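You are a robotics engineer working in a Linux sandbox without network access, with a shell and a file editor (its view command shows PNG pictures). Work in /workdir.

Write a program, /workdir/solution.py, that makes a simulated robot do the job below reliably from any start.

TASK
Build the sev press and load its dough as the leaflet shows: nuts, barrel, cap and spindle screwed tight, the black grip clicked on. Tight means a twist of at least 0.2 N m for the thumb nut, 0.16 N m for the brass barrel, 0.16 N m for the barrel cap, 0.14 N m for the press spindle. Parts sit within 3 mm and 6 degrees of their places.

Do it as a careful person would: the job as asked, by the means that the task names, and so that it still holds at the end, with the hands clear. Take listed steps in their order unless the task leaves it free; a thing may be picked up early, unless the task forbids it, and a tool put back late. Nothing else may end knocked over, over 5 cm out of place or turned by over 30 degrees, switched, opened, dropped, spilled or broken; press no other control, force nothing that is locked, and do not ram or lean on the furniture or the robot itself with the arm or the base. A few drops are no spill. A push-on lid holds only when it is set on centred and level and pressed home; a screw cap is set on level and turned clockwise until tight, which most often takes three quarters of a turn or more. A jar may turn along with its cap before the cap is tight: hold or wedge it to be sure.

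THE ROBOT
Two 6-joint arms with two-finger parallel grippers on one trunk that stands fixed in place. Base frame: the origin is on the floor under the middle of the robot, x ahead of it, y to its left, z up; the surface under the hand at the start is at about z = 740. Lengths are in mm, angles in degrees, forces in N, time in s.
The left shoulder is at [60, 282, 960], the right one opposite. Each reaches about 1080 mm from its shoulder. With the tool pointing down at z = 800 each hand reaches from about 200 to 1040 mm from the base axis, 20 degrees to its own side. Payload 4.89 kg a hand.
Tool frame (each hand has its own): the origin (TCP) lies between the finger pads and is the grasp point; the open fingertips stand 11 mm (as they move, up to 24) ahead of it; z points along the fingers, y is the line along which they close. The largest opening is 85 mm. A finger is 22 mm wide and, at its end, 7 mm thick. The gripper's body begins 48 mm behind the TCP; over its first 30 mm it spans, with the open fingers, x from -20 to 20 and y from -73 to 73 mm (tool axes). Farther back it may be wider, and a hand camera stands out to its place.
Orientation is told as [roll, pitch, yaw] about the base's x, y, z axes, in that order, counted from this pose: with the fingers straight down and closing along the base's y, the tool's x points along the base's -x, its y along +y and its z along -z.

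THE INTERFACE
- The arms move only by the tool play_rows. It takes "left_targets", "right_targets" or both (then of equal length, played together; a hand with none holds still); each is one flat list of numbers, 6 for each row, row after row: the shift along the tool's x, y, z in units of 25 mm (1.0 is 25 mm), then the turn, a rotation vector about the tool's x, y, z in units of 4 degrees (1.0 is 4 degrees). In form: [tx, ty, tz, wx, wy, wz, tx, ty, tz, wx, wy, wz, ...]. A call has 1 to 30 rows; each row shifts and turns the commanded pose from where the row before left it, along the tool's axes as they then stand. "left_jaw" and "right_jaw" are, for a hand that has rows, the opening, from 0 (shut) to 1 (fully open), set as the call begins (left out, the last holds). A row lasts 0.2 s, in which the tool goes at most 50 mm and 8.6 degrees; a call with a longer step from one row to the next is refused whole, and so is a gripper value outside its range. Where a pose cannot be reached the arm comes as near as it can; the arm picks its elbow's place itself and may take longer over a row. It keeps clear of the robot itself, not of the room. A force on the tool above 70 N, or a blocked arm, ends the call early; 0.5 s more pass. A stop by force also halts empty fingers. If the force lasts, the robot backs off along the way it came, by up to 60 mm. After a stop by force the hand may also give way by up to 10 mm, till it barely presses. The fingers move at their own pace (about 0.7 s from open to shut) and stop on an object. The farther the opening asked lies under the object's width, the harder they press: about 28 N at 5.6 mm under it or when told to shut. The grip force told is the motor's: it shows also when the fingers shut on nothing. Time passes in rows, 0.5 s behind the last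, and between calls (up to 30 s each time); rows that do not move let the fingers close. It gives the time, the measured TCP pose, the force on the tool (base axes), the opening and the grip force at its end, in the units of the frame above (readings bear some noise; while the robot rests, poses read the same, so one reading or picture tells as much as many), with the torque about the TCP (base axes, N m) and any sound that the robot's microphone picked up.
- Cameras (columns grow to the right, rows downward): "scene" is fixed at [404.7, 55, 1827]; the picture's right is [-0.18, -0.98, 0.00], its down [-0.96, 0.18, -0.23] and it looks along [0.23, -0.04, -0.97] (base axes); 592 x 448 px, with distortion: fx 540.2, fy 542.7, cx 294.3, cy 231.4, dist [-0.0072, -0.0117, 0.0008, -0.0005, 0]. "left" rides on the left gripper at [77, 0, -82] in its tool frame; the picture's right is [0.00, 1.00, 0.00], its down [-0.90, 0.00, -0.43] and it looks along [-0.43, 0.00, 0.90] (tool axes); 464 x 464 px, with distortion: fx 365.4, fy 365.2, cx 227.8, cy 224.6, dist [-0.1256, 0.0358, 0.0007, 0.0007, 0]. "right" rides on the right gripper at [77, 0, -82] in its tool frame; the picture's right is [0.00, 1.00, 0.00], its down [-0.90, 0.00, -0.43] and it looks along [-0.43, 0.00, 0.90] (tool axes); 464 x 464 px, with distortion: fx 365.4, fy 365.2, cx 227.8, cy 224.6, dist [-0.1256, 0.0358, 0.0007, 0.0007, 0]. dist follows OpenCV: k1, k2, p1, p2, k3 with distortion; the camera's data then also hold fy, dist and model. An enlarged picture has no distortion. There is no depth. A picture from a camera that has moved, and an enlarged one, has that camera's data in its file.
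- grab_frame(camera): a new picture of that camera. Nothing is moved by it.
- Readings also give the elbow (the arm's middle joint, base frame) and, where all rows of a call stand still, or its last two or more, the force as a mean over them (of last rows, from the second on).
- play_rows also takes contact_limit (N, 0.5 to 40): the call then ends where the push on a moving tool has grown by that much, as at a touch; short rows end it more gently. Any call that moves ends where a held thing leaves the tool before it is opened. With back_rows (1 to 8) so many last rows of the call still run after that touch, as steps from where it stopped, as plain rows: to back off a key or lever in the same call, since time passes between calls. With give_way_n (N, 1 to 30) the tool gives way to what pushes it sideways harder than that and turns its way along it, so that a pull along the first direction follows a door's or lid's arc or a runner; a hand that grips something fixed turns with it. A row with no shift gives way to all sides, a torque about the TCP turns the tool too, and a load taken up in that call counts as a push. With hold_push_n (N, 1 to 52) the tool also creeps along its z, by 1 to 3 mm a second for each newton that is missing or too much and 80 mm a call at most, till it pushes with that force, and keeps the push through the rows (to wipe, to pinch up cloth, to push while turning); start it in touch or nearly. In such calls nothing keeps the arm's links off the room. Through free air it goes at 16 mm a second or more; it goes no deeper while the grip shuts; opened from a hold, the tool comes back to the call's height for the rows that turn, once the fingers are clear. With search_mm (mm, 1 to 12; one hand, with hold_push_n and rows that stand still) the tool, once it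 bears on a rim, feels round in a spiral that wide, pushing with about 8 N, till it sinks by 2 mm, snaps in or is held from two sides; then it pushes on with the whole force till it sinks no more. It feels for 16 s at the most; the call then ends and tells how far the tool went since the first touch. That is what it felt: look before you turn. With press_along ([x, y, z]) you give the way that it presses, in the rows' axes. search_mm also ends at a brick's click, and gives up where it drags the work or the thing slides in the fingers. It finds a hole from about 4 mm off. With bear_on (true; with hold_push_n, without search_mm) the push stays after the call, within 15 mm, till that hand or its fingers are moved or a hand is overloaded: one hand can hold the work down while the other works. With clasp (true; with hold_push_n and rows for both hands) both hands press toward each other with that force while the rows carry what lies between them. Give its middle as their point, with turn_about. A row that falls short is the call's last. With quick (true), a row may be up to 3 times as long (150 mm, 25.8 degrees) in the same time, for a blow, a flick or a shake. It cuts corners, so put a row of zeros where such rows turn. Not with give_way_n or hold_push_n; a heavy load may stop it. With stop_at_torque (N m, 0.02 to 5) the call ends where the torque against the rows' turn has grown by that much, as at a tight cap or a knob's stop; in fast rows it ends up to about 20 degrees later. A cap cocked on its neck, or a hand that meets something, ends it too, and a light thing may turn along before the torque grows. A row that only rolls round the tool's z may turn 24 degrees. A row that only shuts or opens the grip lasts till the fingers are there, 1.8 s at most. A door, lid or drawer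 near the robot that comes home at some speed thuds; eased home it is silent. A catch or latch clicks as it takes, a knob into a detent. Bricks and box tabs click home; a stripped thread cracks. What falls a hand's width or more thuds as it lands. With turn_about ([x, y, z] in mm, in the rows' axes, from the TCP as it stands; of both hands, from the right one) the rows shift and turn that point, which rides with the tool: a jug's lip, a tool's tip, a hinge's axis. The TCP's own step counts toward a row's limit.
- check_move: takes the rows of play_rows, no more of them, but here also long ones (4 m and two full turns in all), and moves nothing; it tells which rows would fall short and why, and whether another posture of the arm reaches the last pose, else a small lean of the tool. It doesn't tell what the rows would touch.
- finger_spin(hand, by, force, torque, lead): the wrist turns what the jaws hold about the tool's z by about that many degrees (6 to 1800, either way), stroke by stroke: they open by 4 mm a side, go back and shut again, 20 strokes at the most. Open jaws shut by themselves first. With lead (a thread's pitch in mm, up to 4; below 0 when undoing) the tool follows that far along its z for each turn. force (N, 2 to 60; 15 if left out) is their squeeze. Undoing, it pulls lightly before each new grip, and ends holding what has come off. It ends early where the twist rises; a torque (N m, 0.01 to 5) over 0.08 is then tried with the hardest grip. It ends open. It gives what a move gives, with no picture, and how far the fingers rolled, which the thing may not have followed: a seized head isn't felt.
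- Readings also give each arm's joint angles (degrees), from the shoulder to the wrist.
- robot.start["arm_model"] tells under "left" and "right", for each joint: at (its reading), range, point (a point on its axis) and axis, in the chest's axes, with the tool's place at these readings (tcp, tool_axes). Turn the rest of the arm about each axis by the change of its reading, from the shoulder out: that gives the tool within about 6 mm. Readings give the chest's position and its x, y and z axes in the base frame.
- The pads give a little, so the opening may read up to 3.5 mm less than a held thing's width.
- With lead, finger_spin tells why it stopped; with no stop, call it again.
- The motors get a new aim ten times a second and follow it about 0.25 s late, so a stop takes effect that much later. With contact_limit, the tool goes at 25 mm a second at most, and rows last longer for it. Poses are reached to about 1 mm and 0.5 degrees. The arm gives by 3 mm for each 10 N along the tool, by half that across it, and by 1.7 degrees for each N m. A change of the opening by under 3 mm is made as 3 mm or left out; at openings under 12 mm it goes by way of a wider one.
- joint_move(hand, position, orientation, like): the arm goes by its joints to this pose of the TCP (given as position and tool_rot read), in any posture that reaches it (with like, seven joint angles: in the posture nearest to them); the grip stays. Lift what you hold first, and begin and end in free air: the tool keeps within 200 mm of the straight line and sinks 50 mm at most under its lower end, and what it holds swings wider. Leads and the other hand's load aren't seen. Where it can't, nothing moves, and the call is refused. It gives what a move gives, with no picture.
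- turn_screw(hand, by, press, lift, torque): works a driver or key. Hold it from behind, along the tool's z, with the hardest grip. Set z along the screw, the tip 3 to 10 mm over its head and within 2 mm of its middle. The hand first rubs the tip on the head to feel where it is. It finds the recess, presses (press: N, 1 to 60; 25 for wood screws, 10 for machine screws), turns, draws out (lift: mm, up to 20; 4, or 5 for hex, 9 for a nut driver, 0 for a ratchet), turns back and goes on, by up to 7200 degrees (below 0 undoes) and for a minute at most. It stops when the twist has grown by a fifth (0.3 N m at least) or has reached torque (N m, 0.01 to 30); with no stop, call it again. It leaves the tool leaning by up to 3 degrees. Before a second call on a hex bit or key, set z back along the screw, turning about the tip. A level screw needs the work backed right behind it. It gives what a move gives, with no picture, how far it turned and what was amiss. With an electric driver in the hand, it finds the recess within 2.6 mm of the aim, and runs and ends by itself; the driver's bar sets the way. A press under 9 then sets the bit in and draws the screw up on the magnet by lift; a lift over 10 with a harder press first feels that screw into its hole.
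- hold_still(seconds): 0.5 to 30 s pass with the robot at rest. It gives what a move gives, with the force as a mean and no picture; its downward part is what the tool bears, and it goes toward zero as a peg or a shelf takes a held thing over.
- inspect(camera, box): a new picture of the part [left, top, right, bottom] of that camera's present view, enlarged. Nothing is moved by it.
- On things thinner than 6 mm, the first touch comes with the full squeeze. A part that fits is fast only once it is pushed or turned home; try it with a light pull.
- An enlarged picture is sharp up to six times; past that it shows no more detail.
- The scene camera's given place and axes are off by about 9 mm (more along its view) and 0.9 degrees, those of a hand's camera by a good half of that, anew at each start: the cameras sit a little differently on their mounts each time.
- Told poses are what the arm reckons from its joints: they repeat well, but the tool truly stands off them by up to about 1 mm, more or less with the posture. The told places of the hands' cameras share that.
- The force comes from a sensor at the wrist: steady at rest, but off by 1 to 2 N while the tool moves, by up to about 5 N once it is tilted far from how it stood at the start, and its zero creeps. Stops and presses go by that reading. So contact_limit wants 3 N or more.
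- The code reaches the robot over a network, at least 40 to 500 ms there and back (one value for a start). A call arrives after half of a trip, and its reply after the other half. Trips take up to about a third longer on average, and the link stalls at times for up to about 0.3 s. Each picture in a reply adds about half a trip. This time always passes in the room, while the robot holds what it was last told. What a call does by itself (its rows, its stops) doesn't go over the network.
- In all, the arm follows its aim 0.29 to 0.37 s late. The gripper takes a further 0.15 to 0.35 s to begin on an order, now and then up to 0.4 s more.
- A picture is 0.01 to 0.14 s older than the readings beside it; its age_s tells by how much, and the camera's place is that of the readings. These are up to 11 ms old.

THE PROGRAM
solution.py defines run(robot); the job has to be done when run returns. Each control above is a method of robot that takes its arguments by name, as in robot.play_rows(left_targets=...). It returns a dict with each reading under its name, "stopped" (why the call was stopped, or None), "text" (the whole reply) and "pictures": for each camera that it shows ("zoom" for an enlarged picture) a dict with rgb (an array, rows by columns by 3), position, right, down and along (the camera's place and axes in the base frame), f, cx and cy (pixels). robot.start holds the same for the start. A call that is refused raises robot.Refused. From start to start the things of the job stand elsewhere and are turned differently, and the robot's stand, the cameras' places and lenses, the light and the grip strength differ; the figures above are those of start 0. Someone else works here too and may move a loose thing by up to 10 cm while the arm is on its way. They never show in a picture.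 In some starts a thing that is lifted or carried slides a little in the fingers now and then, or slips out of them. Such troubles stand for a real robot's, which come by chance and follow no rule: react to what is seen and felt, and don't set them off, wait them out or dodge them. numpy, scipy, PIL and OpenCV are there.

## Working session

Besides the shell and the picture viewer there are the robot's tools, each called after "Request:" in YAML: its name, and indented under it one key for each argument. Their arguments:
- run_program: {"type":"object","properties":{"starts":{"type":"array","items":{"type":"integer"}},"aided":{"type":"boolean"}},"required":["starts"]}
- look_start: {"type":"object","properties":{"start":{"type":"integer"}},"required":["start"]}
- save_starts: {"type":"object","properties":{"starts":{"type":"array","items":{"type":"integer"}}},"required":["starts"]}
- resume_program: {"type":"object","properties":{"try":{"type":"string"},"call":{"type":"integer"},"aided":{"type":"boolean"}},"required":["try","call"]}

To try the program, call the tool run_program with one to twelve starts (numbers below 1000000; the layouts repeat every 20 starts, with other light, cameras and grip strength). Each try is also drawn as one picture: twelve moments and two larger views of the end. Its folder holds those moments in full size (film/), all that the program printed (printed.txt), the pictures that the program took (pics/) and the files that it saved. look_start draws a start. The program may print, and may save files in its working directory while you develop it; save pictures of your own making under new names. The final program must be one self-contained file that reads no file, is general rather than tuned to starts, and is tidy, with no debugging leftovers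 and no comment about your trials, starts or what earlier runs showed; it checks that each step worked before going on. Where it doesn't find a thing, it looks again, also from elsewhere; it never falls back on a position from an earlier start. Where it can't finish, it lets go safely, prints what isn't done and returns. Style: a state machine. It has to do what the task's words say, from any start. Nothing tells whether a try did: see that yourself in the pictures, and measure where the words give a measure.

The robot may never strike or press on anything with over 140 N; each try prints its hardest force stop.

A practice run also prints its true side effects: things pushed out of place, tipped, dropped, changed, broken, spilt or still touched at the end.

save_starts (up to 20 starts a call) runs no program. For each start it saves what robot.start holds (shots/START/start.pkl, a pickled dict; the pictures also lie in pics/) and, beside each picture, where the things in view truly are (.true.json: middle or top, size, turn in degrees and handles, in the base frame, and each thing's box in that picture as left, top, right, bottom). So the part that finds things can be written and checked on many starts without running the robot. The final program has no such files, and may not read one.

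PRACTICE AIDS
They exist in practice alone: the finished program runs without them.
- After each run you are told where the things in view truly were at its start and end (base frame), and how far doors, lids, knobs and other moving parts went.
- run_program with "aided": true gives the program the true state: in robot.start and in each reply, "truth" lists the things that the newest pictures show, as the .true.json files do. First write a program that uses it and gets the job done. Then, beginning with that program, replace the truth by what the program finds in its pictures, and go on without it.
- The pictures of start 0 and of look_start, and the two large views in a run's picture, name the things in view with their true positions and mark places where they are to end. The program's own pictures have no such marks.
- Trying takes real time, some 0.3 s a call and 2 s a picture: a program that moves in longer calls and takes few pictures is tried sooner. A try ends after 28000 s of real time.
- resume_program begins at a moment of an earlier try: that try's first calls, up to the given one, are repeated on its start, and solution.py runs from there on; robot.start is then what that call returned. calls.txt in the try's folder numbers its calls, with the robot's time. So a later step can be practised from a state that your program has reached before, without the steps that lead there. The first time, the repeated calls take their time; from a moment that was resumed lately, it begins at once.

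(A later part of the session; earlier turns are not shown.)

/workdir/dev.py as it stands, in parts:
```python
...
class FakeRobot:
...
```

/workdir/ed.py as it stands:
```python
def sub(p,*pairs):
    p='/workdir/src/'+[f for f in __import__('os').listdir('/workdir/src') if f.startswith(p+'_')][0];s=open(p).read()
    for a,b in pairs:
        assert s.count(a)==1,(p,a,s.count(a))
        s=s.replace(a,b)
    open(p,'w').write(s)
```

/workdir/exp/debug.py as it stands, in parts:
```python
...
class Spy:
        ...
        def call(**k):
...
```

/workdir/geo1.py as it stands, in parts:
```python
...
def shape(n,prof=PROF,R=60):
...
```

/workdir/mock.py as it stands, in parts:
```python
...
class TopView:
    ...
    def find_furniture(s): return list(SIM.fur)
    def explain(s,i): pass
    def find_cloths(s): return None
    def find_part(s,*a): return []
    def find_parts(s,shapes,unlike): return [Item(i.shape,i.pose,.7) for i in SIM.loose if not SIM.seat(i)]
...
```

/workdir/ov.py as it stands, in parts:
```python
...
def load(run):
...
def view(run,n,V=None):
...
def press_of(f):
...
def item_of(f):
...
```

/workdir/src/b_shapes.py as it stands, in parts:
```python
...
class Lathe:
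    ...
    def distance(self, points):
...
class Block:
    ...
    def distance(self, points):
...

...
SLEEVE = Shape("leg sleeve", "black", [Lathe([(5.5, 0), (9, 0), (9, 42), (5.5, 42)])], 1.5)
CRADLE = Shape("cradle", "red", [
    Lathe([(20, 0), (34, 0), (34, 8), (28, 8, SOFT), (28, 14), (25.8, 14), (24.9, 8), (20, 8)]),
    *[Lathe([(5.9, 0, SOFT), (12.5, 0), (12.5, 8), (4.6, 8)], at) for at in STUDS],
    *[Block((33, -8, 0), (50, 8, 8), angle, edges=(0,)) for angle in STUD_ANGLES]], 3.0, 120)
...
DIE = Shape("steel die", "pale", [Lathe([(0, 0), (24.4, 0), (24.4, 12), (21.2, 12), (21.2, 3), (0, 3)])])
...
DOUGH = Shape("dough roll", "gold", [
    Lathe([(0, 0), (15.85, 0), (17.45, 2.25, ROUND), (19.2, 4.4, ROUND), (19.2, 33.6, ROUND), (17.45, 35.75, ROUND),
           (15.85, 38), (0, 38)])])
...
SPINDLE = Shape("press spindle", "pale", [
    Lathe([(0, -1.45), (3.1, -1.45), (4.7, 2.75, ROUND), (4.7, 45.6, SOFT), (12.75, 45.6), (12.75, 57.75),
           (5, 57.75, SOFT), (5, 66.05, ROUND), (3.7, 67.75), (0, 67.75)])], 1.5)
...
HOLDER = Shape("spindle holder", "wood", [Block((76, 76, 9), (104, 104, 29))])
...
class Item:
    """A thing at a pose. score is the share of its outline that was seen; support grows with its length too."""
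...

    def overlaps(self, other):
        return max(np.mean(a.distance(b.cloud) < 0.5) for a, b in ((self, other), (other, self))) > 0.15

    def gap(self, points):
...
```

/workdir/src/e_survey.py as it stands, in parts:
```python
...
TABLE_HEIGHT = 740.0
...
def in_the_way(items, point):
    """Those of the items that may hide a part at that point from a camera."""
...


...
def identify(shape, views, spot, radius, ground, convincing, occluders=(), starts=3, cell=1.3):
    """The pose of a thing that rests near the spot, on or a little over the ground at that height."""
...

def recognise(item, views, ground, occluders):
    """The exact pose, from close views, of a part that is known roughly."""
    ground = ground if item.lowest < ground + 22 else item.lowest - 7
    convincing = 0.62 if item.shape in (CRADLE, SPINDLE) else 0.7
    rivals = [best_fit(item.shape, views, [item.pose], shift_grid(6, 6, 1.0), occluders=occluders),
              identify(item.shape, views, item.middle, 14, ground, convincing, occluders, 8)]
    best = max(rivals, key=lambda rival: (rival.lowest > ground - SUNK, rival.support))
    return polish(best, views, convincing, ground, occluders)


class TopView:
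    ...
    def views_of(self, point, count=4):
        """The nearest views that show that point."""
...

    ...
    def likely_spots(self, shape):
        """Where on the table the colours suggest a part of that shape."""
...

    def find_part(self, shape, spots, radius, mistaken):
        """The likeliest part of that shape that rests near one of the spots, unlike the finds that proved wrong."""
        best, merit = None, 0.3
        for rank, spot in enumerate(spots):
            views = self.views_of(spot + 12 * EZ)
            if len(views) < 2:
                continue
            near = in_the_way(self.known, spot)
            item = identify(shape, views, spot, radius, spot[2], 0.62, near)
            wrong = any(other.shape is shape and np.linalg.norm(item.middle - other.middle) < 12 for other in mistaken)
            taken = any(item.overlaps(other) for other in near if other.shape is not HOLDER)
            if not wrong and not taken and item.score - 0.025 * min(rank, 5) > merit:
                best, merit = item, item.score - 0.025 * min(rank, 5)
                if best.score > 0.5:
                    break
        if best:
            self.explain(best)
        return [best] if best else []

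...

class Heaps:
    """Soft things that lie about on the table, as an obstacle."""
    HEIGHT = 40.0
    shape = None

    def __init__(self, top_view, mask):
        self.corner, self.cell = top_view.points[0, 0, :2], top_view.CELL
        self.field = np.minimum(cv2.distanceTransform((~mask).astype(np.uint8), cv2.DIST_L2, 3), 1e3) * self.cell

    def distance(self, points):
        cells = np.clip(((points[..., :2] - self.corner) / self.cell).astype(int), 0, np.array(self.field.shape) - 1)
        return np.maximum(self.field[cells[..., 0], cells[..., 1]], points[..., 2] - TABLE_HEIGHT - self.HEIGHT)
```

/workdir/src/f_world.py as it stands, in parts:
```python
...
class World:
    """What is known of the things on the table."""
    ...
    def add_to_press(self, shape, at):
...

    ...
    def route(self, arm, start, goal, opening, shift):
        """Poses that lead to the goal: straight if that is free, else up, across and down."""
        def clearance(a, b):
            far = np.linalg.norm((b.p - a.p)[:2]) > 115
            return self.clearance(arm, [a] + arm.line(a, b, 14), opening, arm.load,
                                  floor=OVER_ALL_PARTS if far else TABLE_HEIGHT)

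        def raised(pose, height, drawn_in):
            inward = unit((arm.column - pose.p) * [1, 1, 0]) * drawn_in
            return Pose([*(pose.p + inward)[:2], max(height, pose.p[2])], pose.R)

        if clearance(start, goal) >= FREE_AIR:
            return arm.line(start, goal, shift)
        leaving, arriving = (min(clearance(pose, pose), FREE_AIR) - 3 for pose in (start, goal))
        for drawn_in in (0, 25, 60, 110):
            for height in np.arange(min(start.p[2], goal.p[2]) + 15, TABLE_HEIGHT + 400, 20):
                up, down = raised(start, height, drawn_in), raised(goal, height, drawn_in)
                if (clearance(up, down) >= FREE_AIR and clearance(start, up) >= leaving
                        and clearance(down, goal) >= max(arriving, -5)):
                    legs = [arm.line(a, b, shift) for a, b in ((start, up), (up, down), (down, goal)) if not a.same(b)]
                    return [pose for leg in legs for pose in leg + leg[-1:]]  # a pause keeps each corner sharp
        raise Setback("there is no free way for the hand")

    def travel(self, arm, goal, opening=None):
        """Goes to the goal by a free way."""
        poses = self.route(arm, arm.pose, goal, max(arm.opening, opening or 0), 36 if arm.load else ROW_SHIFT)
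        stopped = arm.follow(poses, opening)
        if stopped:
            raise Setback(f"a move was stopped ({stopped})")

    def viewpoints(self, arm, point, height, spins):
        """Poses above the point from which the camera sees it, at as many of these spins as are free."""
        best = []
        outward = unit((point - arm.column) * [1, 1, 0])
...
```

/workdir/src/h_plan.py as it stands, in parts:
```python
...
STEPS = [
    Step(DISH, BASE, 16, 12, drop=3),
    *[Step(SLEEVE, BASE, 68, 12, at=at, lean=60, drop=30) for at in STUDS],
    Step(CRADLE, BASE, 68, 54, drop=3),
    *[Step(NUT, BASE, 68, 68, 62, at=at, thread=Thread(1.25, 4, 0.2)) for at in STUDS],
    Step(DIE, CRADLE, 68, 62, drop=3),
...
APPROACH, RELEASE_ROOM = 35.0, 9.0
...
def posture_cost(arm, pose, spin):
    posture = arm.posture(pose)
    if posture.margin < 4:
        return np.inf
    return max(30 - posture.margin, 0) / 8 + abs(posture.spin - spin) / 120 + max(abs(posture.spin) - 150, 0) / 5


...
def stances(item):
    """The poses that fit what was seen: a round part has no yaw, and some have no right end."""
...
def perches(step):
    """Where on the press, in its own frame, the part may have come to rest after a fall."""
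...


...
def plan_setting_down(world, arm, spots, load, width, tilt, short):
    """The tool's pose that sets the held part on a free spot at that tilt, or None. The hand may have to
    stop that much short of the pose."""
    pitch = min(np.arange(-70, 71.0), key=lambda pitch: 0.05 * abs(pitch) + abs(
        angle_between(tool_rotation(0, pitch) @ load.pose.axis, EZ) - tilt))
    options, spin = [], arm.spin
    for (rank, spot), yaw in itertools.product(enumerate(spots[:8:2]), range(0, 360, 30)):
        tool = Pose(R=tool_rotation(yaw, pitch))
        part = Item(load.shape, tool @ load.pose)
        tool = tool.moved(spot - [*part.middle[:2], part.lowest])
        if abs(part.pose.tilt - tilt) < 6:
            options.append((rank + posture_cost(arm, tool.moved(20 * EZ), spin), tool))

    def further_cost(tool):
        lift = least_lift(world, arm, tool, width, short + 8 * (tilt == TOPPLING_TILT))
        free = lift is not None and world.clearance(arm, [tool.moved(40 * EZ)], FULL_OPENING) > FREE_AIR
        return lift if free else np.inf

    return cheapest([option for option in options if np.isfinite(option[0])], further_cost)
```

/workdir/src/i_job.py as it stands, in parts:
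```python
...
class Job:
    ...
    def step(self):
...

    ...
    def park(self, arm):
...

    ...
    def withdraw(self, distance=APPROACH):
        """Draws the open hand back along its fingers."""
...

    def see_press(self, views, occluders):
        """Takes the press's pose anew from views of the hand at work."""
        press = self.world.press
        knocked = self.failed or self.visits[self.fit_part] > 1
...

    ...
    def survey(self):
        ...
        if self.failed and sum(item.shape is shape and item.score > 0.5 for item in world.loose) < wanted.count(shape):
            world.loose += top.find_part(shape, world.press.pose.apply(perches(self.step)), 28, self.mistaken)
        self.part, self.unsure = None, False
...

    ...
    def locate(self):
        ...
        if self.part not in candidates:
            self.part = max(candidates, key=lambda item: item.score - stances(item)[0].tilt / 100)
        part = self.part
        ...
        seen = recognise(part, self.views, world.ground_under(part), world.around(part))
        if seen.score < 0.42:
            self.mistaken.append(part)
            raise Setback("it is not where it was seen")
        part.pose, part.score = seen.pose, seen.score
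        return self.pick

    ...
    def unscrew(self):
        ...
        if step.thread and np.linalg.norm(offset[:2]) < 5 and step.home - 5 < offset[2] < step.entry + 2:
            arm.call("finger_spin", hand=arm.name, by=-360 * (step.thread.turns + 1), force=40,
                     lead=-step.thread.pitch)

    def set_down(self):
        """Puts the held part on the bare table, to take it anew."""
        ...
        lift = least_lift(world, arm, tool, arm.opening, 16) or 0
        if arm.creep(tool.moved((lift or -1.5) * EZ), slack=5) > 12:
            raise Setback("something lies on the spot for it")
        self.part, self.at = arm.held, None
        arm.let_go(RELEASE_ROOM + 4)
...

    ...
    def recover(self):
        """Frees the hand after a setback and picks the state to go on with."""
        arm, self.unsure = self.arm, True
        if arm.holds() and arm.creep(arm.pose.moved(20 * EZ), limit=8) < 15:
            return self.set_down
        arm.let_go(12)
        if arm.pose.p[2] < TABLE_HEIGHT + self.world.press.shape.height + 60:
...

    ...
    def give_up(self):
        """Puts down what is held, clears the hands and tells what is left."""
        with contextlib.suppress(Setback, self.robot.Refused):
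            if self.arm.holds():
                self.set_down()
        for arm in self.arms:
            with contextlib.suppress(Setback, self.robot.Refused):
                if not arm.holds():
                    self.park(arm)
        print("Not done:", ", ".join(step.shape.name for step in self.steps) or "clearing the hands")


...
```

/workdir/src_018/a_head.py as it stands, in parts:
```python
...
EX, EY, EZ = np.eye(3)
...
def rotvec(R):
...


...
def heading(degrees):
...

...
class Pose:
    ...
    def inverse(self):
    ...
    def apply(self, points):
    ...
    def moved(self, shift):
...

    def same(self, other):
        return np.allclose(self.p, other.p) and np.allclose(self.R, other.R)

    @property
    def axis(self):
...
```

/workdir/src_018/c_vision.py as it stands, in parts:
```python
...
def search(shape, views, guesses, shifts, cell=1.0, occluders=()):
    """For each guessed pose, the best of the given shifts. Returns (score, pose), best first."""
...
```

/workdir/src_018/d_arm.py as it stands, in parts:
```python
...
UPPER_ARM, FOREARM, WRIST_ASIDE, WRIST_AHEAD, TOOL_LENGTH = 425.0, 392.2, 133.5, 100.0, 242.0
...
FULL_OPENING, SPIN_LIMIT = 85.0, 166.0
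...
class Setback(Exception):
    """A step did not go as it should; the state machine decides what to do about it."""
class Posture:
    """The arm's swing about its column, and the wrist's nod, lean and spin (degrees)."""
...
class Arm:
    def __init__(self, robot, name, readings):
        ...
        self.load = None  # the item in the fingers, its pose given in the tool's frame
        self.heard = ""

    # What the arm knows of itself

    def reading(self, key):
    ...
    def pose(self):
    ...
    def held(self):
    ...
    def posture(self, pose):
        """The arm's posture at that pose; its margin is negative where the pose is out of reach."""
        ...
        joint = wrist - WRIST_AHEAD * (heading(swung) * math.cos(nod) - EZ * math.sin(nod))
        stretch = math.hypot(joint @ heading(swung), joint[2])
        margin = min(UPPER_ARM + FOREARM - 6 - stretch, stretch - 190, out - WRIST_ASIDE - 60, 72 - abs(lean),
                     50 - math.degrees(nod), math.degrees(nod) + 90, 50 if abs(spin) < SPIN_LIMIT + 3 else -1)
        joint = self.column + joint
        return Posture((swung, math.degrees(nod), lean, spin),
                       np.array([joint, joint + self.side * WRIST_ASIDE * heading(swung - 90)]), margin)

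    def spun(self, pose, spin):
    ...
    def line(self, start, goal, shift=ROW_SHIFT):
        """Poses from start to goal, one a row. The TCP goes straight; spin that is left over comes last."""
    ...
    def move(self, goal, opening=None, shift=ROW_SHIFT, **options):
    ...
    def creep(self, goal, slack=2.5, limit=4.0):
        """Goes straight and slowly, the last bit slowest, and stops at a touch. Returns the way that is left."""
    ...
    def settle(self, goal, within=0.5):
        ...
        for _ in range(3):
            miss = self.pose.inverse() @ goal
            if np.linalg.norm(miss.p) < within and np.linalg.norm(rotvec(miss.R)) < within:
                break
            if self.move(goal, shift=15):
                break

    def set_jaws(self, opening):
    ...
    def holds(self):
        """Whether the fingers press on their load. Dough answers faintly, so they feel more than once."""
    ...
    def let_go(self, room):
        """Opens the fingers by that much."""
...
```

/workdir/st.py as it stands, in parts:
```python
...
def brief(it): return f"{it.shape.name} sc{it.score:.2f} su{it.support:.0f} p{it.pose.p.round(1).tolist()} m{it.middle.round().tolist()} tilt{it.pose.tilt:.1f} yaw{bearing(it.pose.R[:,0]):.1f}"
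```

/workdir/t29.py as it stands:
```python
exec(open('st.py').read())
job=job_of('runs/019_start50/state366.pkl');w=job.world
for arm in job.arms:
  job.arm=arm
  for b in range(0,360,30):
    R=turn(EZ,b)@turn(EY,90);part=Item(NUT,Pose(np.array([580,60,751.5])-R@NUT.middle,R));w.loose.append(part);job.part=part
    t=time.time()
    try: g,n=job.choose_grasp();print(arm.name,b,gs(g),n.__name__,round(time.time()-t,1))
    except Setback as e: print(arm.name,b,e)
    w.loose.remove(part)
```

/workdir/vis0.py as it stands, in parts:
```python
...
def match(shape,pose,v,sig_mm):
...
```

View /workdir/v/a.png

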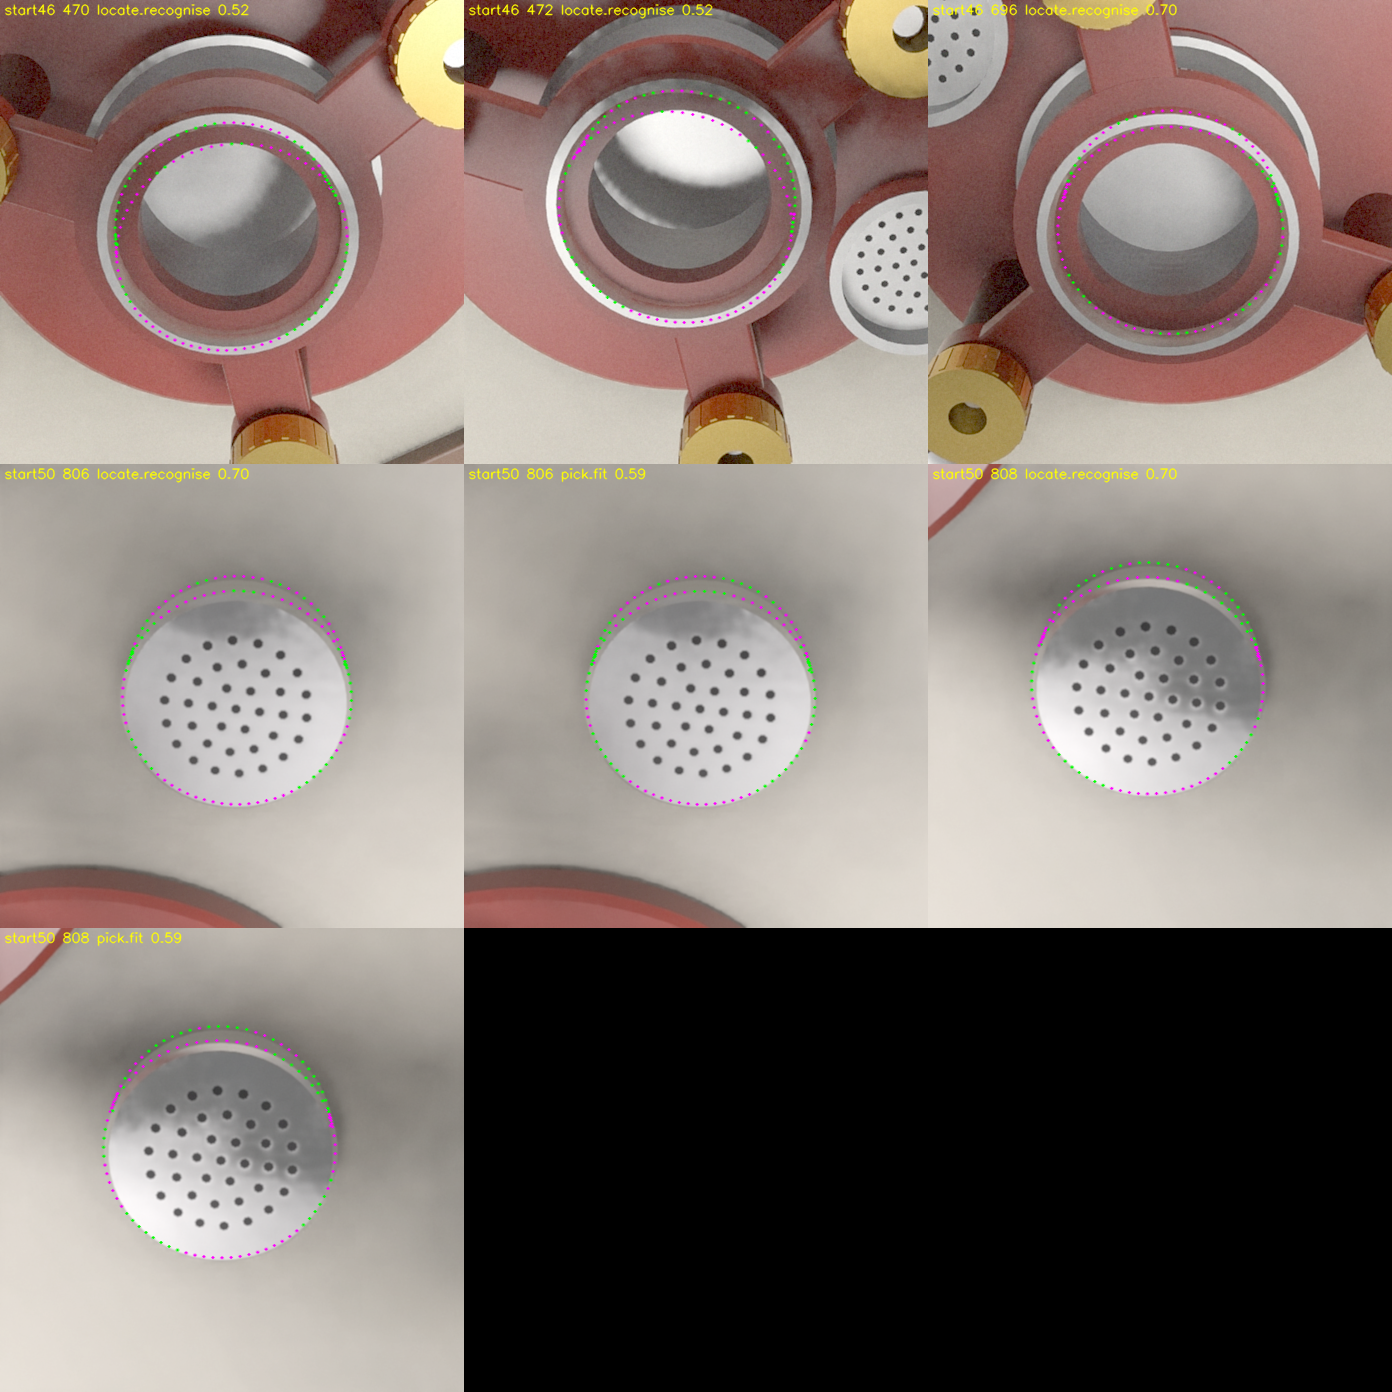

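```bash
cd /workdir && cp -r src src_020 && python - <<'E'
from ed import sub
sub('d',
("""        stretch = math.hypot(joint @ heading(swung), joint[2])
        margin = min(UPPER_ARM + FOREARM - 6 - stretch, stretch - 190, out - WRIST_ASIDE - 60, 72 - abs(lean),
                     50 - math.degrees(nod), math.degrees(nod) + 90, 50 if abs(spin) < SPIN_LIMIT + 3 else -1)
        joint = self.column + joint
        return Posture((swung, math.degrees(nod), lean, spin),
                       np.array([joint, joint + self.side * WRIST_ASIDE * heading(swung - 90)]), margin)
""","""        ahead, nod = joint @ heading(swung), math.degrees(nod)
        stretch = math.hypot(ahead, joint[2])
        joints = self.column + np.array([joint, joint + self.side * WRIST_ASIDE * heading(swung - 90)])
        within_range = min(UPPER_ARM + FOREARM - 6 - stretch, stretch - 190, out - WRIST_ASIDE - 60, 72 - abs(lean),
                           50 - nod, nod + 90, 50 if abs(spin) < SPIN_LIMIT + 3 else -1)
        clear_of_itself = min(56 - self.side * lean, joints[:, 0].min() - 100, max(nod + 52, ahead - 235))
        return Posture((swung, nod, lean, spin), joints, min(within_range, clear_of_itself))
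"""),
("""        self.heard = ""

""","""        self.heard = ""
        self.missed = []  # poses that the arm did not get to

"""))
sub('f',
("""            raise Setback(f"a move was stopped ({stopped})")
""","""            raise Setback(f"a move was stopped ({stopped})")
        if not arm.pose.near(goal, 8, 4):
            arm.missed.append(goal)
            raise Setback("the arm does not get there")
"""))
sub('a',
("""    def same(self, other):
        return np.allclose(self.p, other.p) and np.allclose(self.R, other.R)
""","""    def near(self, other, distance, degrees):
        return np.linalg.norm(self.p - other.p) < distance and np.linalg.norm(rotvec(self.R.T @ other.R)) < degrees
"""))
sub('f',("""                    legs = [arm.line(a, b, shift) for a, b in ((start, up), (up, down), (down, goal)) if not a.same(b)]
""","""                    corners = start, up, down, goal
                    legs = [arm.line(a, b, shift) for a, b in zip(corners, corners[1:]) if not a.near(b, 0.01, 0.01)]
"""))
sub('d',("""            miss = self.pose.inverse() @ goal
            if np.linalg.norm(miss.p) < within and np.linalg.norm(rotvec(miss.R)) < within:
                break
            if self.move(goal, shift=15):
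                break
""","""            if self.pose.near(goal, within, within) or self.move(goal, shift=15):
                break
"""))
sub('h',
("""    if posture.margin < 4:
        return np.inf
""","""    if posture.margin < 4 or any(pose.near(missed, 60, 14) for missed in arm.missed):
        return np.inf
"""),
("""            options.append((rank + posture_cost(arm, tool.moved(20 * EZ), spin), tool))
""","""            turned_away = 5 * load.shape.can_lie * part.pose.axis[0]  # it is taken anew from its top end
            options.append((rank + turned_away + posture_cost(arm, tool.moved(20 * EZ), spin), tool))
"""))
sub('b',
("""        return max(np.mean(a.distance(b.cloud) < 0.5) for a, b in ((self, other), (other, self))) > 0.15
""","""        gaps = self.distance(other.cloud), other.distance(self.cloud)
        return any(np.mean(gap < 0.5) > 0.35 or np.mean(gap < -1.5) > 0.12 for gap in gaps)
"""))
sub('i',
("""            arm.call("finger_spin", hand=arm.name, by=-360 * (step.thread.turns + 1), force=40,
                     lead=-step.thread.pitch)
""","""            for _ in range(6):
                arm.call("finger_spin", hand=arm.name, by=-360 * (step.thread.turns + 1), force=40,
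                         lead=-step.thread.pitch)
                if arm.holds():
                    break
"""))
E
python - <<'E'
exec(open('/workdir/st.py').read())
D=pickle.load(open('runs/020_start2/reach.pkl','rb'))+pickle.load(open('runs/020_start10/reach.pkl','rb'))
R=FakeRobot(2);A={n:Arm(R,n,R.start) for n in('left','right')}
M=np.array([(A[h].posture(Pose(p,Rr)).margin,'short' in r['text']) for h,p,Rr,n,r in D])
for t in(0,4): print(t,(M[:,0]<t).sum(),((M[:,0]>=t)&(M[:,1]>0)).sum())
E
python t30.py | head -11 | cut -c1-160; python t29.py | head -3; cat t7.py
```

```text
0 89 1
4 165 1
[796. -28. 752.] leg sleeve sc0.37 su30 p[770.0, -30.9, 771.6] m[790.0, -26.0, 770.0] tilt93.2 yaw131.2 [] 2.1
[796. -28. 808.] leg sleeve sc0.26 su-7 p[779.5, 6.7, 814.3] m[782.0, -14.0, 813.0] tilt93.1 yaw93.1 [] 1.7
[737. -39. 754.] leg sleeve sc0.67 su187 p[752.4, -50.2, 765.6] m[734.0, -41.0, 763.0] tilt96.0 yaw-30.7 [] 1.3
[780.  -3. 750.] leg sleeve sc0.32 su29 p[763.1, -13.5, 758.1] m[748.0, -12.0, 773.0] tilt45.9 yaw-171.0 [] 2.0
[742.  17. 750.] leg sleeve sc0.31 su12 p[717.1, 1.4, 788.7] m[716.0, 4.0, 768.0] tilt173.0 yaw179.7 ['press base'] 2.0
[701.   4. 750.] leg sleeve sc0.72 su166 p[699.2, 6.9, 752.3] m[699.0, 7.0, 773.0] tilt0.3 yaw-0.0 ['leg sleeve'] 0.5
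[681. -34. 750.] leg sleeve sc0.38 su39 p[711.3, -28.4, 772.4] m[713.0, -30.0, 793.0] tilt5.9 yaw0.1 [] 2.1
[694. -75. 750.] leg sleeve sc0.58 su116 p[716.3, -94.5, 796.0] m[717.0, -95.0, 775.0] tilt178.0 yaw-180.0 ['leg sleeve'] 2.1
[732. -95. 750.] leg sleeve sc0.59 su125 p[717.4, -95.5, 794.9] m[717.0, -96.0, 774.0] tilt179.7 yaw-180.0 ['leg sleeve'] 2.2
[773. -82. 750.] leg sleeve sc0.35 su51 p[771.1, -52.6, 757.4] m[758.0, -59.0, 773.0] tilt42.7 yaw-150.1 [] 2.0
[793. -44. 750.] leg sleeve sc0.31 su51 p[776.9, -48.1, 748.1] m[769.0, -43.0, 767.0] tilt25.6 yaw134.2 ['press base'] 2.0
left 0 tool0 lean90 w25.8 h9.5 pad[ 0.   0.  18.9] open40 set_down 0.6
left 30 tool0 lean90 w25.8 h9.5 pad[ 0.   0.  18.9] open40 set_down 1.1
left 60 tool50 lean40 w25.8 h9.5 pad[-4.   0.  21.9] open40 set_down 1.3
exec(open('data.py').read())
import sys
for s in map(int,sys.argv[1:]):
    vs=survey(s);t=time.time()
    tv=TopView(vs);t1=time.time();base=tv.find_base();F=tv.find_furniture()
    for it in [base]+F: tv.explain(it)
    H=tv.find_cloths();t2=time.time()
    im=(np.clip(tv.colours*150,0,255)).astype(np.uint8);im[~tv.free]//=2
    im2=np.dstack([tv.colour_map('pale'),np.maximum(tv.colour_map('gold'),tv.colour_map('red')*.5),tv.colour_map('black')])*255
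    parts=tv.find_parts(LOOSE)
    print(s,'t',round(t1-t,1),round(t2-t1,1),round(time.time()-t2,1))
    report(s,parts)
    for p in parts+F:
        for c in cv2.findContours(tv.hull(p.cloud,1).astype(np.uint8),0,1)[0]: cv2.polylines(im,[c],1,(0,255,0))
    grid([im[::-1,::-1],im2.astype(np.uint8)[::-1,::-1]],2,f'v/top{s}.png')
    pickle.dump([(p.shape.name,p.pose.p,p.pose.R,p.score) for p in [base]+F+parts],open(f'v/found{s}.pkl','wb'))
```

```bash
cd /workdir && python - <<'E'
from ed import sub
sub('e',
('''        """The likeliest part of that shape that rests near one of the spots, unlike the finds that proved wrong."""
        best, merit = None, 0.3
''','''        """The likeliest part of that shape that rests near one of the spots. Finds that proved wrong count less."""
        best, most = None, 0.3
'''),
("""            wrong = any(other.shape is shape and np.linalg.norm(item.middle - other.middle) < 12 for other in mistaken)
            taken = any(item.overlaps(other) for other in near if other.shape is not HOLDER)
            if not wrong and not taken and item.score - 0.025 * min(rank, 5) > merit:
                best, merit = item, item.score - 0.025 * min(rank, 5)
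                if best.score > 0.5:
                    break
""","""            doubts = sum(other.shape is shape and np.linalg.norm(item.middle - other.middle) < 22 for other in mistaken)
            item.score -= 0.17 * doubts
            merit = item.score - 0.025 * min(rank, 5)
            if merit > most and not any(item.overlaps(other) for other in near if other.shape is not HOLDER):
                best, most = item, merit
                if best.score > 0.5:
                    break
"""),
('''def recognise(item, views, ground, occluders):
    """The exact pose, from close views, of a part that is known roughly."""
    ground = ground if item.lowest < ground + 22 else item.lowest - 7
    convincing = 0.62 if item.shape in (CRADLE, SPINDLE) else 0.7
''','''def recognise(item, views, ground, occluders):
    """The exact pose, from close views, of a part that is known roughly; None if it is not there."""
    ground = ground if item.lowest < ground + 22 else item.lowest - 7
    convincing = 0.62 if item.shape in (CRADLE, SPINDLE, DOUGH) else 0.7
'''))
E
grep -n "recognise\|polish" src/*.py exp/debug.py mock.py
```

```text
src/e_survey.py:36:def polish(item, views, convincing, ground, occluders=(), cell=1.0):
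src/e_survey.py:73:def recognise(item, views, ground, occluders):
src/e_survey.py:80:    return polish(best, views, convincing, ground, occluders)
src/i_job.py:166:        seen = recognise(part, self.views, world.ground_under(part), world.around(part))
exp/debug.py:50:    for n in('fit','best_fit','recognise','calibrate'): spyfit(n)
mock.py:155:def recognise(item,views,g,occ): return fit(item.shape,views,item.pose)
```

```bash
cd /workdir && cat > t32.py <<'E'
exec(open('st.py').read())
def sh(a,b):
    g=a.distance(b.cloud),b.distance(a.cloud);return [round(max(np.mean(x<t) for x in g),2) for t in(.5,-.8,-1.2,-1.5)]
V,F=load('019_start46')
for f in F:
    if f[1]=='recognise' and f[3]==DIE.name:
        it=item_of(f);print(brief(it),[(o.shape.name,sh(it,o)) for o in press_of(f).fitted if sh(it,o)[0]>0])
w=World()
for st in STEPS:
    for h in(st.home,st.rest):
        it=Item(st.shape,Pose(st.at+[.5,.3,h-1]));print(st.shape.name,h,[(o.shape.name,sh(it,o)) for o in w.fitted if sh(it,o)[0]>0.05])
    w.add_to_press(st.shape,st.at+st.home*EZ)
E
python t32.py | cut -c1-200 | sed 's/np.float64//g' | uniq
```

```text
steel die sc0.76 su0 p[635.0, -46.1, 749.1] m[635.0, -46.0, 755.0] tilt0.3 yaw0.0 []
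steel die sc0.52 su0 p[739.0, 142.8, 813.5] m[740.0, 142.0, 808.0] tilt170.7 yaw-180.0 [('cradle', [(0.17), (0.07), (0.06), (0.05)])]
steel die sc0.70 su0 p[739.4, 142.4, 805.4] m[739.0, 142.0, 799.0] tilt179.5 yaw-179.9 [('cradle', [(0.43), (0.26), (0.13), (0.09)])]
steel die sc0.57 su0 p[738.5, 140.9, 812.2] m[739.0, 141.0, 806.0] tilt173.3 yaw179.8 [('cradle', [(0.2), (0.13), (0.09), (0.07)])]
steel die sc0.57 su0 p[740.1, 139.8, 815.1] m[740.0, 140.0, 809.0] tilt174.1 yaw-180.0 [('cradle', [(0.12), (0.02), (0.0), (0.0)])]
steel die sc0.37 su0 p[725.3, -46.2, 753.6] m[725.0, -46.0, 760.0] tilt1.8 yaw0.0 []
steel die sc0.55 su0 p[741.8, 143.6, 812.3] m[741.0, 143.0, 806.0] tilt172.5 yaw179.8 [('cradle', [(0.2), (0.13), (0.08), (0.06)])]
steel die sc0.55 su0 p[739.8, 141.9, 813.8] m[741.0, 142.0, 808.0] tilt172.5 yaw-179.7 [('cradle', [(0.17), (0.06), (0.03), (0.03)])]
steel die sc0.70 su0 p[740.7, 143.1, 805.7] m[741.0, 143.0, 800.0] tilt179.6 yaw180.0 [('cradle', [(0.43), (0.25), (0.13), (0.12)])]
steel die sc0.54 su0 p[739.2, 144.9, 816.0] m[740.0, 144.0, 810.0] tilt170.4 yaw121.1 [('cradle', [(0.1), (0.02), (0.01), (0.0)])]
steel die sc0.72 su0 p[740.9, 142.2, 803.9] m[741.0, 142.0, 798.0] tilt179.8 yaw180.0 [('cradle', [(0.37), (0.15), (0.13), (0.12)])]
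steel die sc0.70 su0 p[740.5, 143.0, 805.7] m[741.0, 143.0, 800.0] tilt179.8 yaw180.0 [('cradle', [(0.43), (0.26), (0.13), (0.09)])]
catch dish 12 [('press base', [(0.23), (0.23), (0.0), (0.0)])]
leg sleeve 12 [('press base', [(0.12), (0.12), (0.0), (0.0)])]
cradle 54 [('leg sleeve', [(0.15), (0.07), (0.0), (0.0)]), ('leg sleeve', [(0.15), (0.07), (0.0), (0.0)]), ('leg sleeve'
thumb nut 62 [('cradle', [(0.13), (0.08), (0.0), (0.0)])]
thumb nut 68 []
thumb nut 62 [('cradle', [(0.13), (0.08), (0.0), (0.0)])]
thumb nut 68 []
thumb nut 62 [('cradle', [(0.13), (0.08), (0.0), (0.0)])]
thumb nut 68 []
steel die 62 [('cradle', [(0.16), (0.09), (0.0), (0.0)])]
brass barrel 63 [('cradle', [(0.12), (0.0), (0.0), (0.0)]), ('steel die', [(0.15), (0.0), (0.0), (0.0)])]
brass barrel 69 []
dough roll 65 [('steel die', [(0.21), (0.21), (0.0), (0.0)])]
white piston 103 [('brass barrel', [(0.18), (0.0), (0.0), (0.0)]), ('dough roll', [(0.19), (0.18), (0.0), (0.0)])]
barrel cap 121.5 [('brass barrel', [(0.13), (0.09), (0.0), (0.0)])]
barrel cap 128 []
press spindle 126 []
press spindle 140 []
black hand grip 184 [('press spindle', [(0.18), (0.1), (0.0), (0.0)])]
black hand grip 185 [('press spindle', [(0.1), (0.0), (0.0), (0.0)])]
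```

```bash
cd /workdir && python - <<'E'
from ed import sub
sub('b',("np.mean(gap < -1.5) > 0.12","np.mean(gap < -1.4) > 0.1"),
("""    def overlaps(self, other):
""",'''    def overlaps(self, other):
        """Whether the two cannot both be where they are seen."""
'''))
sub('e',
('''def recognise(item, views, ground, occluders):
    """The exact pose, from close views, of a part that is known roughly; None if it is not there."""
    ground = ground if item.lowest < ground + 22 else item.lowest - 7
    convincing = 0.62 if item.shape in (CRADLE, SPINDLE, DOUGH) else 0.7
''','''def convincing_score(shape):
    """What a good fit scores in close views; some outlines show less clearly than others."""
    return 0.62 if shape in (CRADLE, SPINDLE, DOUGH) else 0.7


def recognise(item, views, ground, occluders):
    """The exact pose, from close views, of a part that is known roughly."""
    ground = ground if item.lowest < ground + 22 else item.lowest - 7
    convincing = convincing_score(item.shape)
'''))
sub('i',
("stances(item)[0].tilt / 100)","stances(item)[0].tilt / 600)"),
("""        if seen.score < 0.42:
            self.mistaken.append(part)
            raise Setback("it is not where it was seen")
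""","""        least = convincing_score(shape) - 0.14 - 0.012 * self.visits[self.locate]
        if seen.score < least or any(seen.overlaps(item) for item in world.fitted):
            raise Setback("it is not where it was seen")
"""),
("""        arm, self.unsure = self.arm, True
""","""        arm, self.unsure = self.arm, True
        if self.failed in (self.locate, self.pick) and self.part in self.world.loose:
            self.mistaken.append(self.part)
"""),
("""        if arm.creep(tool.moved((lift or -1.5) * EZ), slack=5) > 12:
""","""        if arm.creep(tool.moved((lift or -1.5) * EZ), slack=5) > 12:
            world.furniture.append(Item(shape, tool @ arm.load.pose))
"""),
('''        with contextlib.suppress(Setback, self.robot.Refused):
            if self.arm.holds():
                self.set_down()
        for arm in self.arms:
            with contextlib.suppress(Setback, self.robot.Refused):
                if not arm.holds():
                    self.park(arm)
''','''        for put_down in (self.set_down, self.put_down_here):
            with contextlib.suppress(Setback, self.robot.Refused):
                if self.arm.holds():
                    put_down()
        for arm in self.arms:
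            with contextlib.suppress(Setback, self.robot.Refused):
                self.park(arm)
'''),
('''    def see_press(self, views, occluders):
''','''    def put_down_here(self):
        """Lowers the held part till it touches, and lets go."""
        arm = self.arm
        arm.creep(arm.pose.moved((TABLE_HEIGHT - arm.held.lowest) * EZ))
        arm.let_go(RELEASE_ROOM)
        self.withdraw()

    def see_press(self, views, occluders):
'''))
E
cat > t33.py <<'E'
exec(open('st.py').read())
for run,lo,hi,sh,st in(('019_start39',198,226,SLEEVE,3),('019_start46',437,467,DIE,8)):
  V,F=load(run)
  vs=[view(run,n,V) for n in sorted(V) if lo<n<=hi]
  w=press_of([f for f in F if f[2][0]<lo+35][-1]);mist=[]
  for k in range(3):
    top=TopView(vs);w.furniture=top.find_furniture()
    for i in w.fitted+w.furniture: top.explain(i)
    top.find_cloths();t=time.time()
    L=top.find_parts([sh],mist)+top.find_part(sh,w.press.pose.apply(perches(STEPS[st])),28,mist)
    print(run,len(vs),[brief(i) for i in L],round(time.time()-t));mist+=[max(L,key=lambda i:i.score)]
E
python t33.py
```

```text
019_start39 16 ['leg sleeve sc0.45 su65 p[508.6, -375.7, 743.2] m[513.0, -372.0, 763.0] tilt15.4 yaw45.0', 'leg sleeve sc0.63 su187 p[751.1, -49.2, 764.0] m[732.0, -40.0, 765.0] tilt88.4 yaw152.0'] 12
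019_start39 16 ['leg sleeve sc0.45 su65 p[508.6, -375.7, 743.2] m[513.0, -372.0, 763.0] tilt15.4 yaw45.0', 'leg sleeve sc0.46 su187 p[751.1, -49.2, 764.0] m[732.0, -40.0, 765.0] tilt88.4 yaw152.0'] 25
019_start39 16 ['leg sleeve sc0.45 su65 p[508.6, -375.7, 743.2] m[513.0, -372.0, 763.0] tilt15.4 yaw45.0', 'leg sleeve sc0.33 su25 p[771.0, -37.6, 774.7] m[792.0, -37.0, 777.0] tilt85.0 yaw61.9'] 25
019_start46 16 ['steel die sc0.46 su94 p[546.6, -141.9, 770.2] m[547.0, -143.0, 764.0] tilt174.0 yaw118.9', 'steel die sc0.64 su142 p[739.5, 141.8, 813.5] m[739.0, 142.0, 807.0] tilt174.4 yaw-179.9'] 12
019_start46 16 ['steel die sc0.46 su94 p[546.6, -141.9, 770.2] m[547.0, -143.0, 764.0] tilt174.0 yaw118.9', 'steel die sc0.66 su302 p[704.2, 78.7, 751.7] m[704.0, 79.0, 758.0] tilt1.3 yaw0.0'] 34
019_start46 16 ['steel die sc0.46 su94 p[546.6, -141.9, 770.2] m[547.0, -143.0, 764.0] tilt174.0 yaw118.9', 'steel die sc0.47 su142 p[739.5, 141.8, 813.5] m[739.0, 142.0, 807.0] tilt174.4 yaw-179.9'] 48
```

```bash
cd /workdir && python - <<'E'
s=open('src/e_survey.py').read()
a=s.index('    def find_part(self');b=s.index('class Heaps')
s=s[:a]+'''    def find_near(self, shape, spot, radius, mistaken):
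        """A part of that shape that rests near the spot, or None. It scores less where finds have proved wrong."""
        views, near = self.views_of(spot + 12 * EZ), in_the_way(self.known, spot)
        if len(views) < 2:
            return None
        item = identify(shape, views, spot, radius, spot[2], 0.62, near)
        item.score -= 0.17 * sum(other.shape is shape and np.linalg.norm(item.middle - other.middle) < 22
                                 for other in mistaken)
        taken = any(item.overlaps(other) for other in near if other.shape is not HOLDER)
        return item if item.score > 0.3 and not taken else None

    def find_parts(self, shapes, mistaken):
        """Finds the listed parts on the table, the most telling ones first."""
        parts = []
        for shape in sorted(shapes, key=lambda shape: (shape.colour == "pale", -shape.solids[0].radius)):
            best, most = None, 0.3
            for rank, spot in enumerate(self.likely_spots(shape)):
                item = self.find_near(shape, spot, 8 + 0.5 * shape.reach, mistaken)
                if item and item.score - 0.025 * rank > most:
                    best, most = item, item.score - 0.025 * rank
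                    if item.score > 0.5:
                        break
            if best:
                self.explain(best)
                parts.append(best)
        return parts

    def find_fallen(self, shape, spots, mistaken):
        """The likeliest part of that shape near one of the spots, as a list of one or none."""
        finds = filter(None, (self.find_near(shape, spot, 28, mistaken) for spot in spots))
        return sorted(finds, key=lambda item: item.score * item.support)[-1:]


'''+s[b:]
open('src/e_survey.py','w').write(s)
from ed import sub
sub('i',("top.find_part(shape, world.press.pose.apply(perches(self.step)), 28, self.mistaken)","top.find_fallen(shape, world.press.pose.apply(perches(self.step)), self.mistaken)"))
E
sed -i 's/def find_part(s,\*a)/def find_fallen(s,*a)/' mock.py; sed -i 's/top.find_part(sh,w.press.pose.apply(perches(STEPS\[st\])),28,mist)/top.find_fallen(sh,w.press.pose.apply(perches(STEPS[st])),mist)/; s/range(3)/range(1)/' t33.py; python t33.py; ls t*.py | tr '\n' ' '; grep -l find_parts t*.py; cat t25.py | head -30
```

```text
019_start39 16 ['leg sleeve sc0.45 su65 p[508.6, -375.7, 743.2] m[513.0, -372.0, 763.0] tilt15.4 yaw45.0', 'leg sleeve sc0.63 su187 p[751.1, -49.2, 764.0] m[732.0, -40.0, 765.0] tilt88.4 yaw152.0'] 28
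019_start46 16 ['steel die sc0.46 su94 p[546.6, -141.9, 770.2] m[547.0, -143.0, 764.0] tilt174.0 yaw118.9', 'steel die sc0.66 su302 p[704.2, 78.7, 751.7] m[704.0, 79.0, 758.0] tilt1.3 yaw0.0'] 47
t1.py t10.py t11.py t12.py t13.py t14.py t15.py t16.py t2.py t20.py t21.py t22.py t23.py t24.py t25.py t26.py t27.py t28.py t29.py t3.py t30.py t31.py t32.py t33.py t4.py t5.py t6.py t7.py t8.py t9.py tw.py t13.py
t24.py
t26.py
t33.py
t7.py
exec(open('ov.py').read().split("if __name__")[0])
import sys
STUDSHAPE=Shape("studs","pale",BASE.solids[1:],2.0,120)
for run in sys.argv[1:]:
    V,F=load(run)
    late=[f for f in F if f[0]=='see_press' and len(f[7])>=5]
    true=np.median([bearing(f[5][:,0]) for f in late[:4]]) if late else np.nan
    for k,f in enumerate([f for f in F if f[1]=='calibrate']):
        vs=[view(run,n,V) for n in f[2]]
        h=vs[0].hand
        m=[V[n]['mount'] for n in sorted(V) if V[n]['h']==h][-1]
        if not m.any():
            m,_=calibrate(vs,Pose(f[4],f[5]))
        for v in vs: v.camera=v.told.nudged(m)
        y0=bearing(f[5][:,0]);t=time.time()
        yaws=np.arange(-60,60,1.0)
        sc=np.array([search(STUDSHAPE,vs,[Pose(f[4],turn(EZ,y0+y))],np.zeros((1,3)),0.7)[0][0] for y in yaws])
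        pk=[i for i in np.argsort(-sc) if sc[i]>=sc[i-1] and sc[i]>=sc[(i+1)%120]][:3]
        print(run,h,f'y0 {y0:.1f} true {true:.1f}',[(int(yaws[i]),round(float(sc[i]),2)) for i in pk],round(time.time()-t,1))
```

```bash
cd /workdir && cat > t34.py <<'E'
import re,glob
for f in sorted(glob.glob('runs/0[12]*/log.txt')):
    L=open(f).read().split('\n');base=None;cur='';t0=None;p0=None
    for i,l in enumerate(L):
        m=re.search(r'(see_press|calibrate).* p\[([\d.]+), ([-\d.]+)',l)
        if m: base=(float(m[2]),float(m[3]))
        if l.startswith('#'): cur=l[2:]
        m=re.match(r'   (\d+) t([\d.]+) (\w) n(\d+) (.*?)p\[(.*?)\]',l)
        if not m: continue
        p=[float(x) for x in m[6].split(',')]
        if cur.startswith('pick') and 'jaw' in m[5]: t0=float(m[2]);p0=p
        if 'left the tool' in l and t0 and 'FAULT' not in ''.join(L[i-3:i]):
            nxt=[x for x in L[i:i+8] if 'SETBACK' in x]
            d=lambda a,b:round(((a[0]-b[0])**2+(a[1]-b[1])**2)**.5)
            if nxt: print(f.split('/')[1],cur[:28],'dt',round(float(m[2])-t0,1),'from pick',d(p,p0),'up',round(p[2]-p0[2]),'z',p[2],'to base',d(p,base),re.search(r'row \d+',l)[0],'of',m[4])
E
python t34.py
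```

```text
014_start0 fit_part cradle call149 t296 dt 4.5 from pick 38 up 103 z 874.4 to base 338 row 6 of 19
014_start0 pick dough roll call469 t982 dt 0.0 from pick 0 up 0 z 796.9 to base 274 row 1 of 1
014_start0 fit_part black hand grip cal dt 4.5 from pick 64 up 109 z 890.4 to base 283 row 6 of 15
014_start15 pick dough roll call415 t849 dt 0.0 from pick 0 up 0 z 795.1 to base 322 row 1 of 1
014_start15 pick dough roll call415 t849 dt 0.0 from pick 0 up 0 z 794.7 to base 322 row 1 of 1
017_start38 pick thumb nut call159 t302. dt 2.0 from pick 0 up 28 z 804.9 to base 245 row 4 of 4
018_start28 fit_part cradle call139 t206 dt 3.5 from pick 43 up 84 z 856.5 to base 360 row 5 of 16
018_start29 fit_part thumb nut call301 t dt 3.3 from pick 43 up 83 z 861.2 to base 218 row 5 of 13
018_start30 fit_part black hand grip cal dt 4.4 from pick 152 up 149 z 919.9 to base 282 row 9 of 18
018_start30 fit_part black hand grip cal dt 4.6 from pick 211 up 167 z 936.2 to base 229 row 11 of 18
019_start37 fit_part leg sleeve call116  dt 4.2 from pick 171 up 82 z 879.0 to base 60 row 10 of 11
019_start37 fit_part thumb nut call251 t dt 3.4 from pick 51 up 85 z 862.1 to base 153 row 5 of 9
019_start48 fit_part catch dish call54 t dt 5.0 from pick 225 up 79 z 855.5 to base 0 row 13 of 13
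019_start50 pick thumb nut call537 t957. dt 1.9 from pick 1 up 28 z 798.2 to base 173 row 1 of 1
019_start50 set_down thumb nut call586 t dt 60.8 from pick 143 up -40 z 793.5 to base 180 row 11 of 11
```

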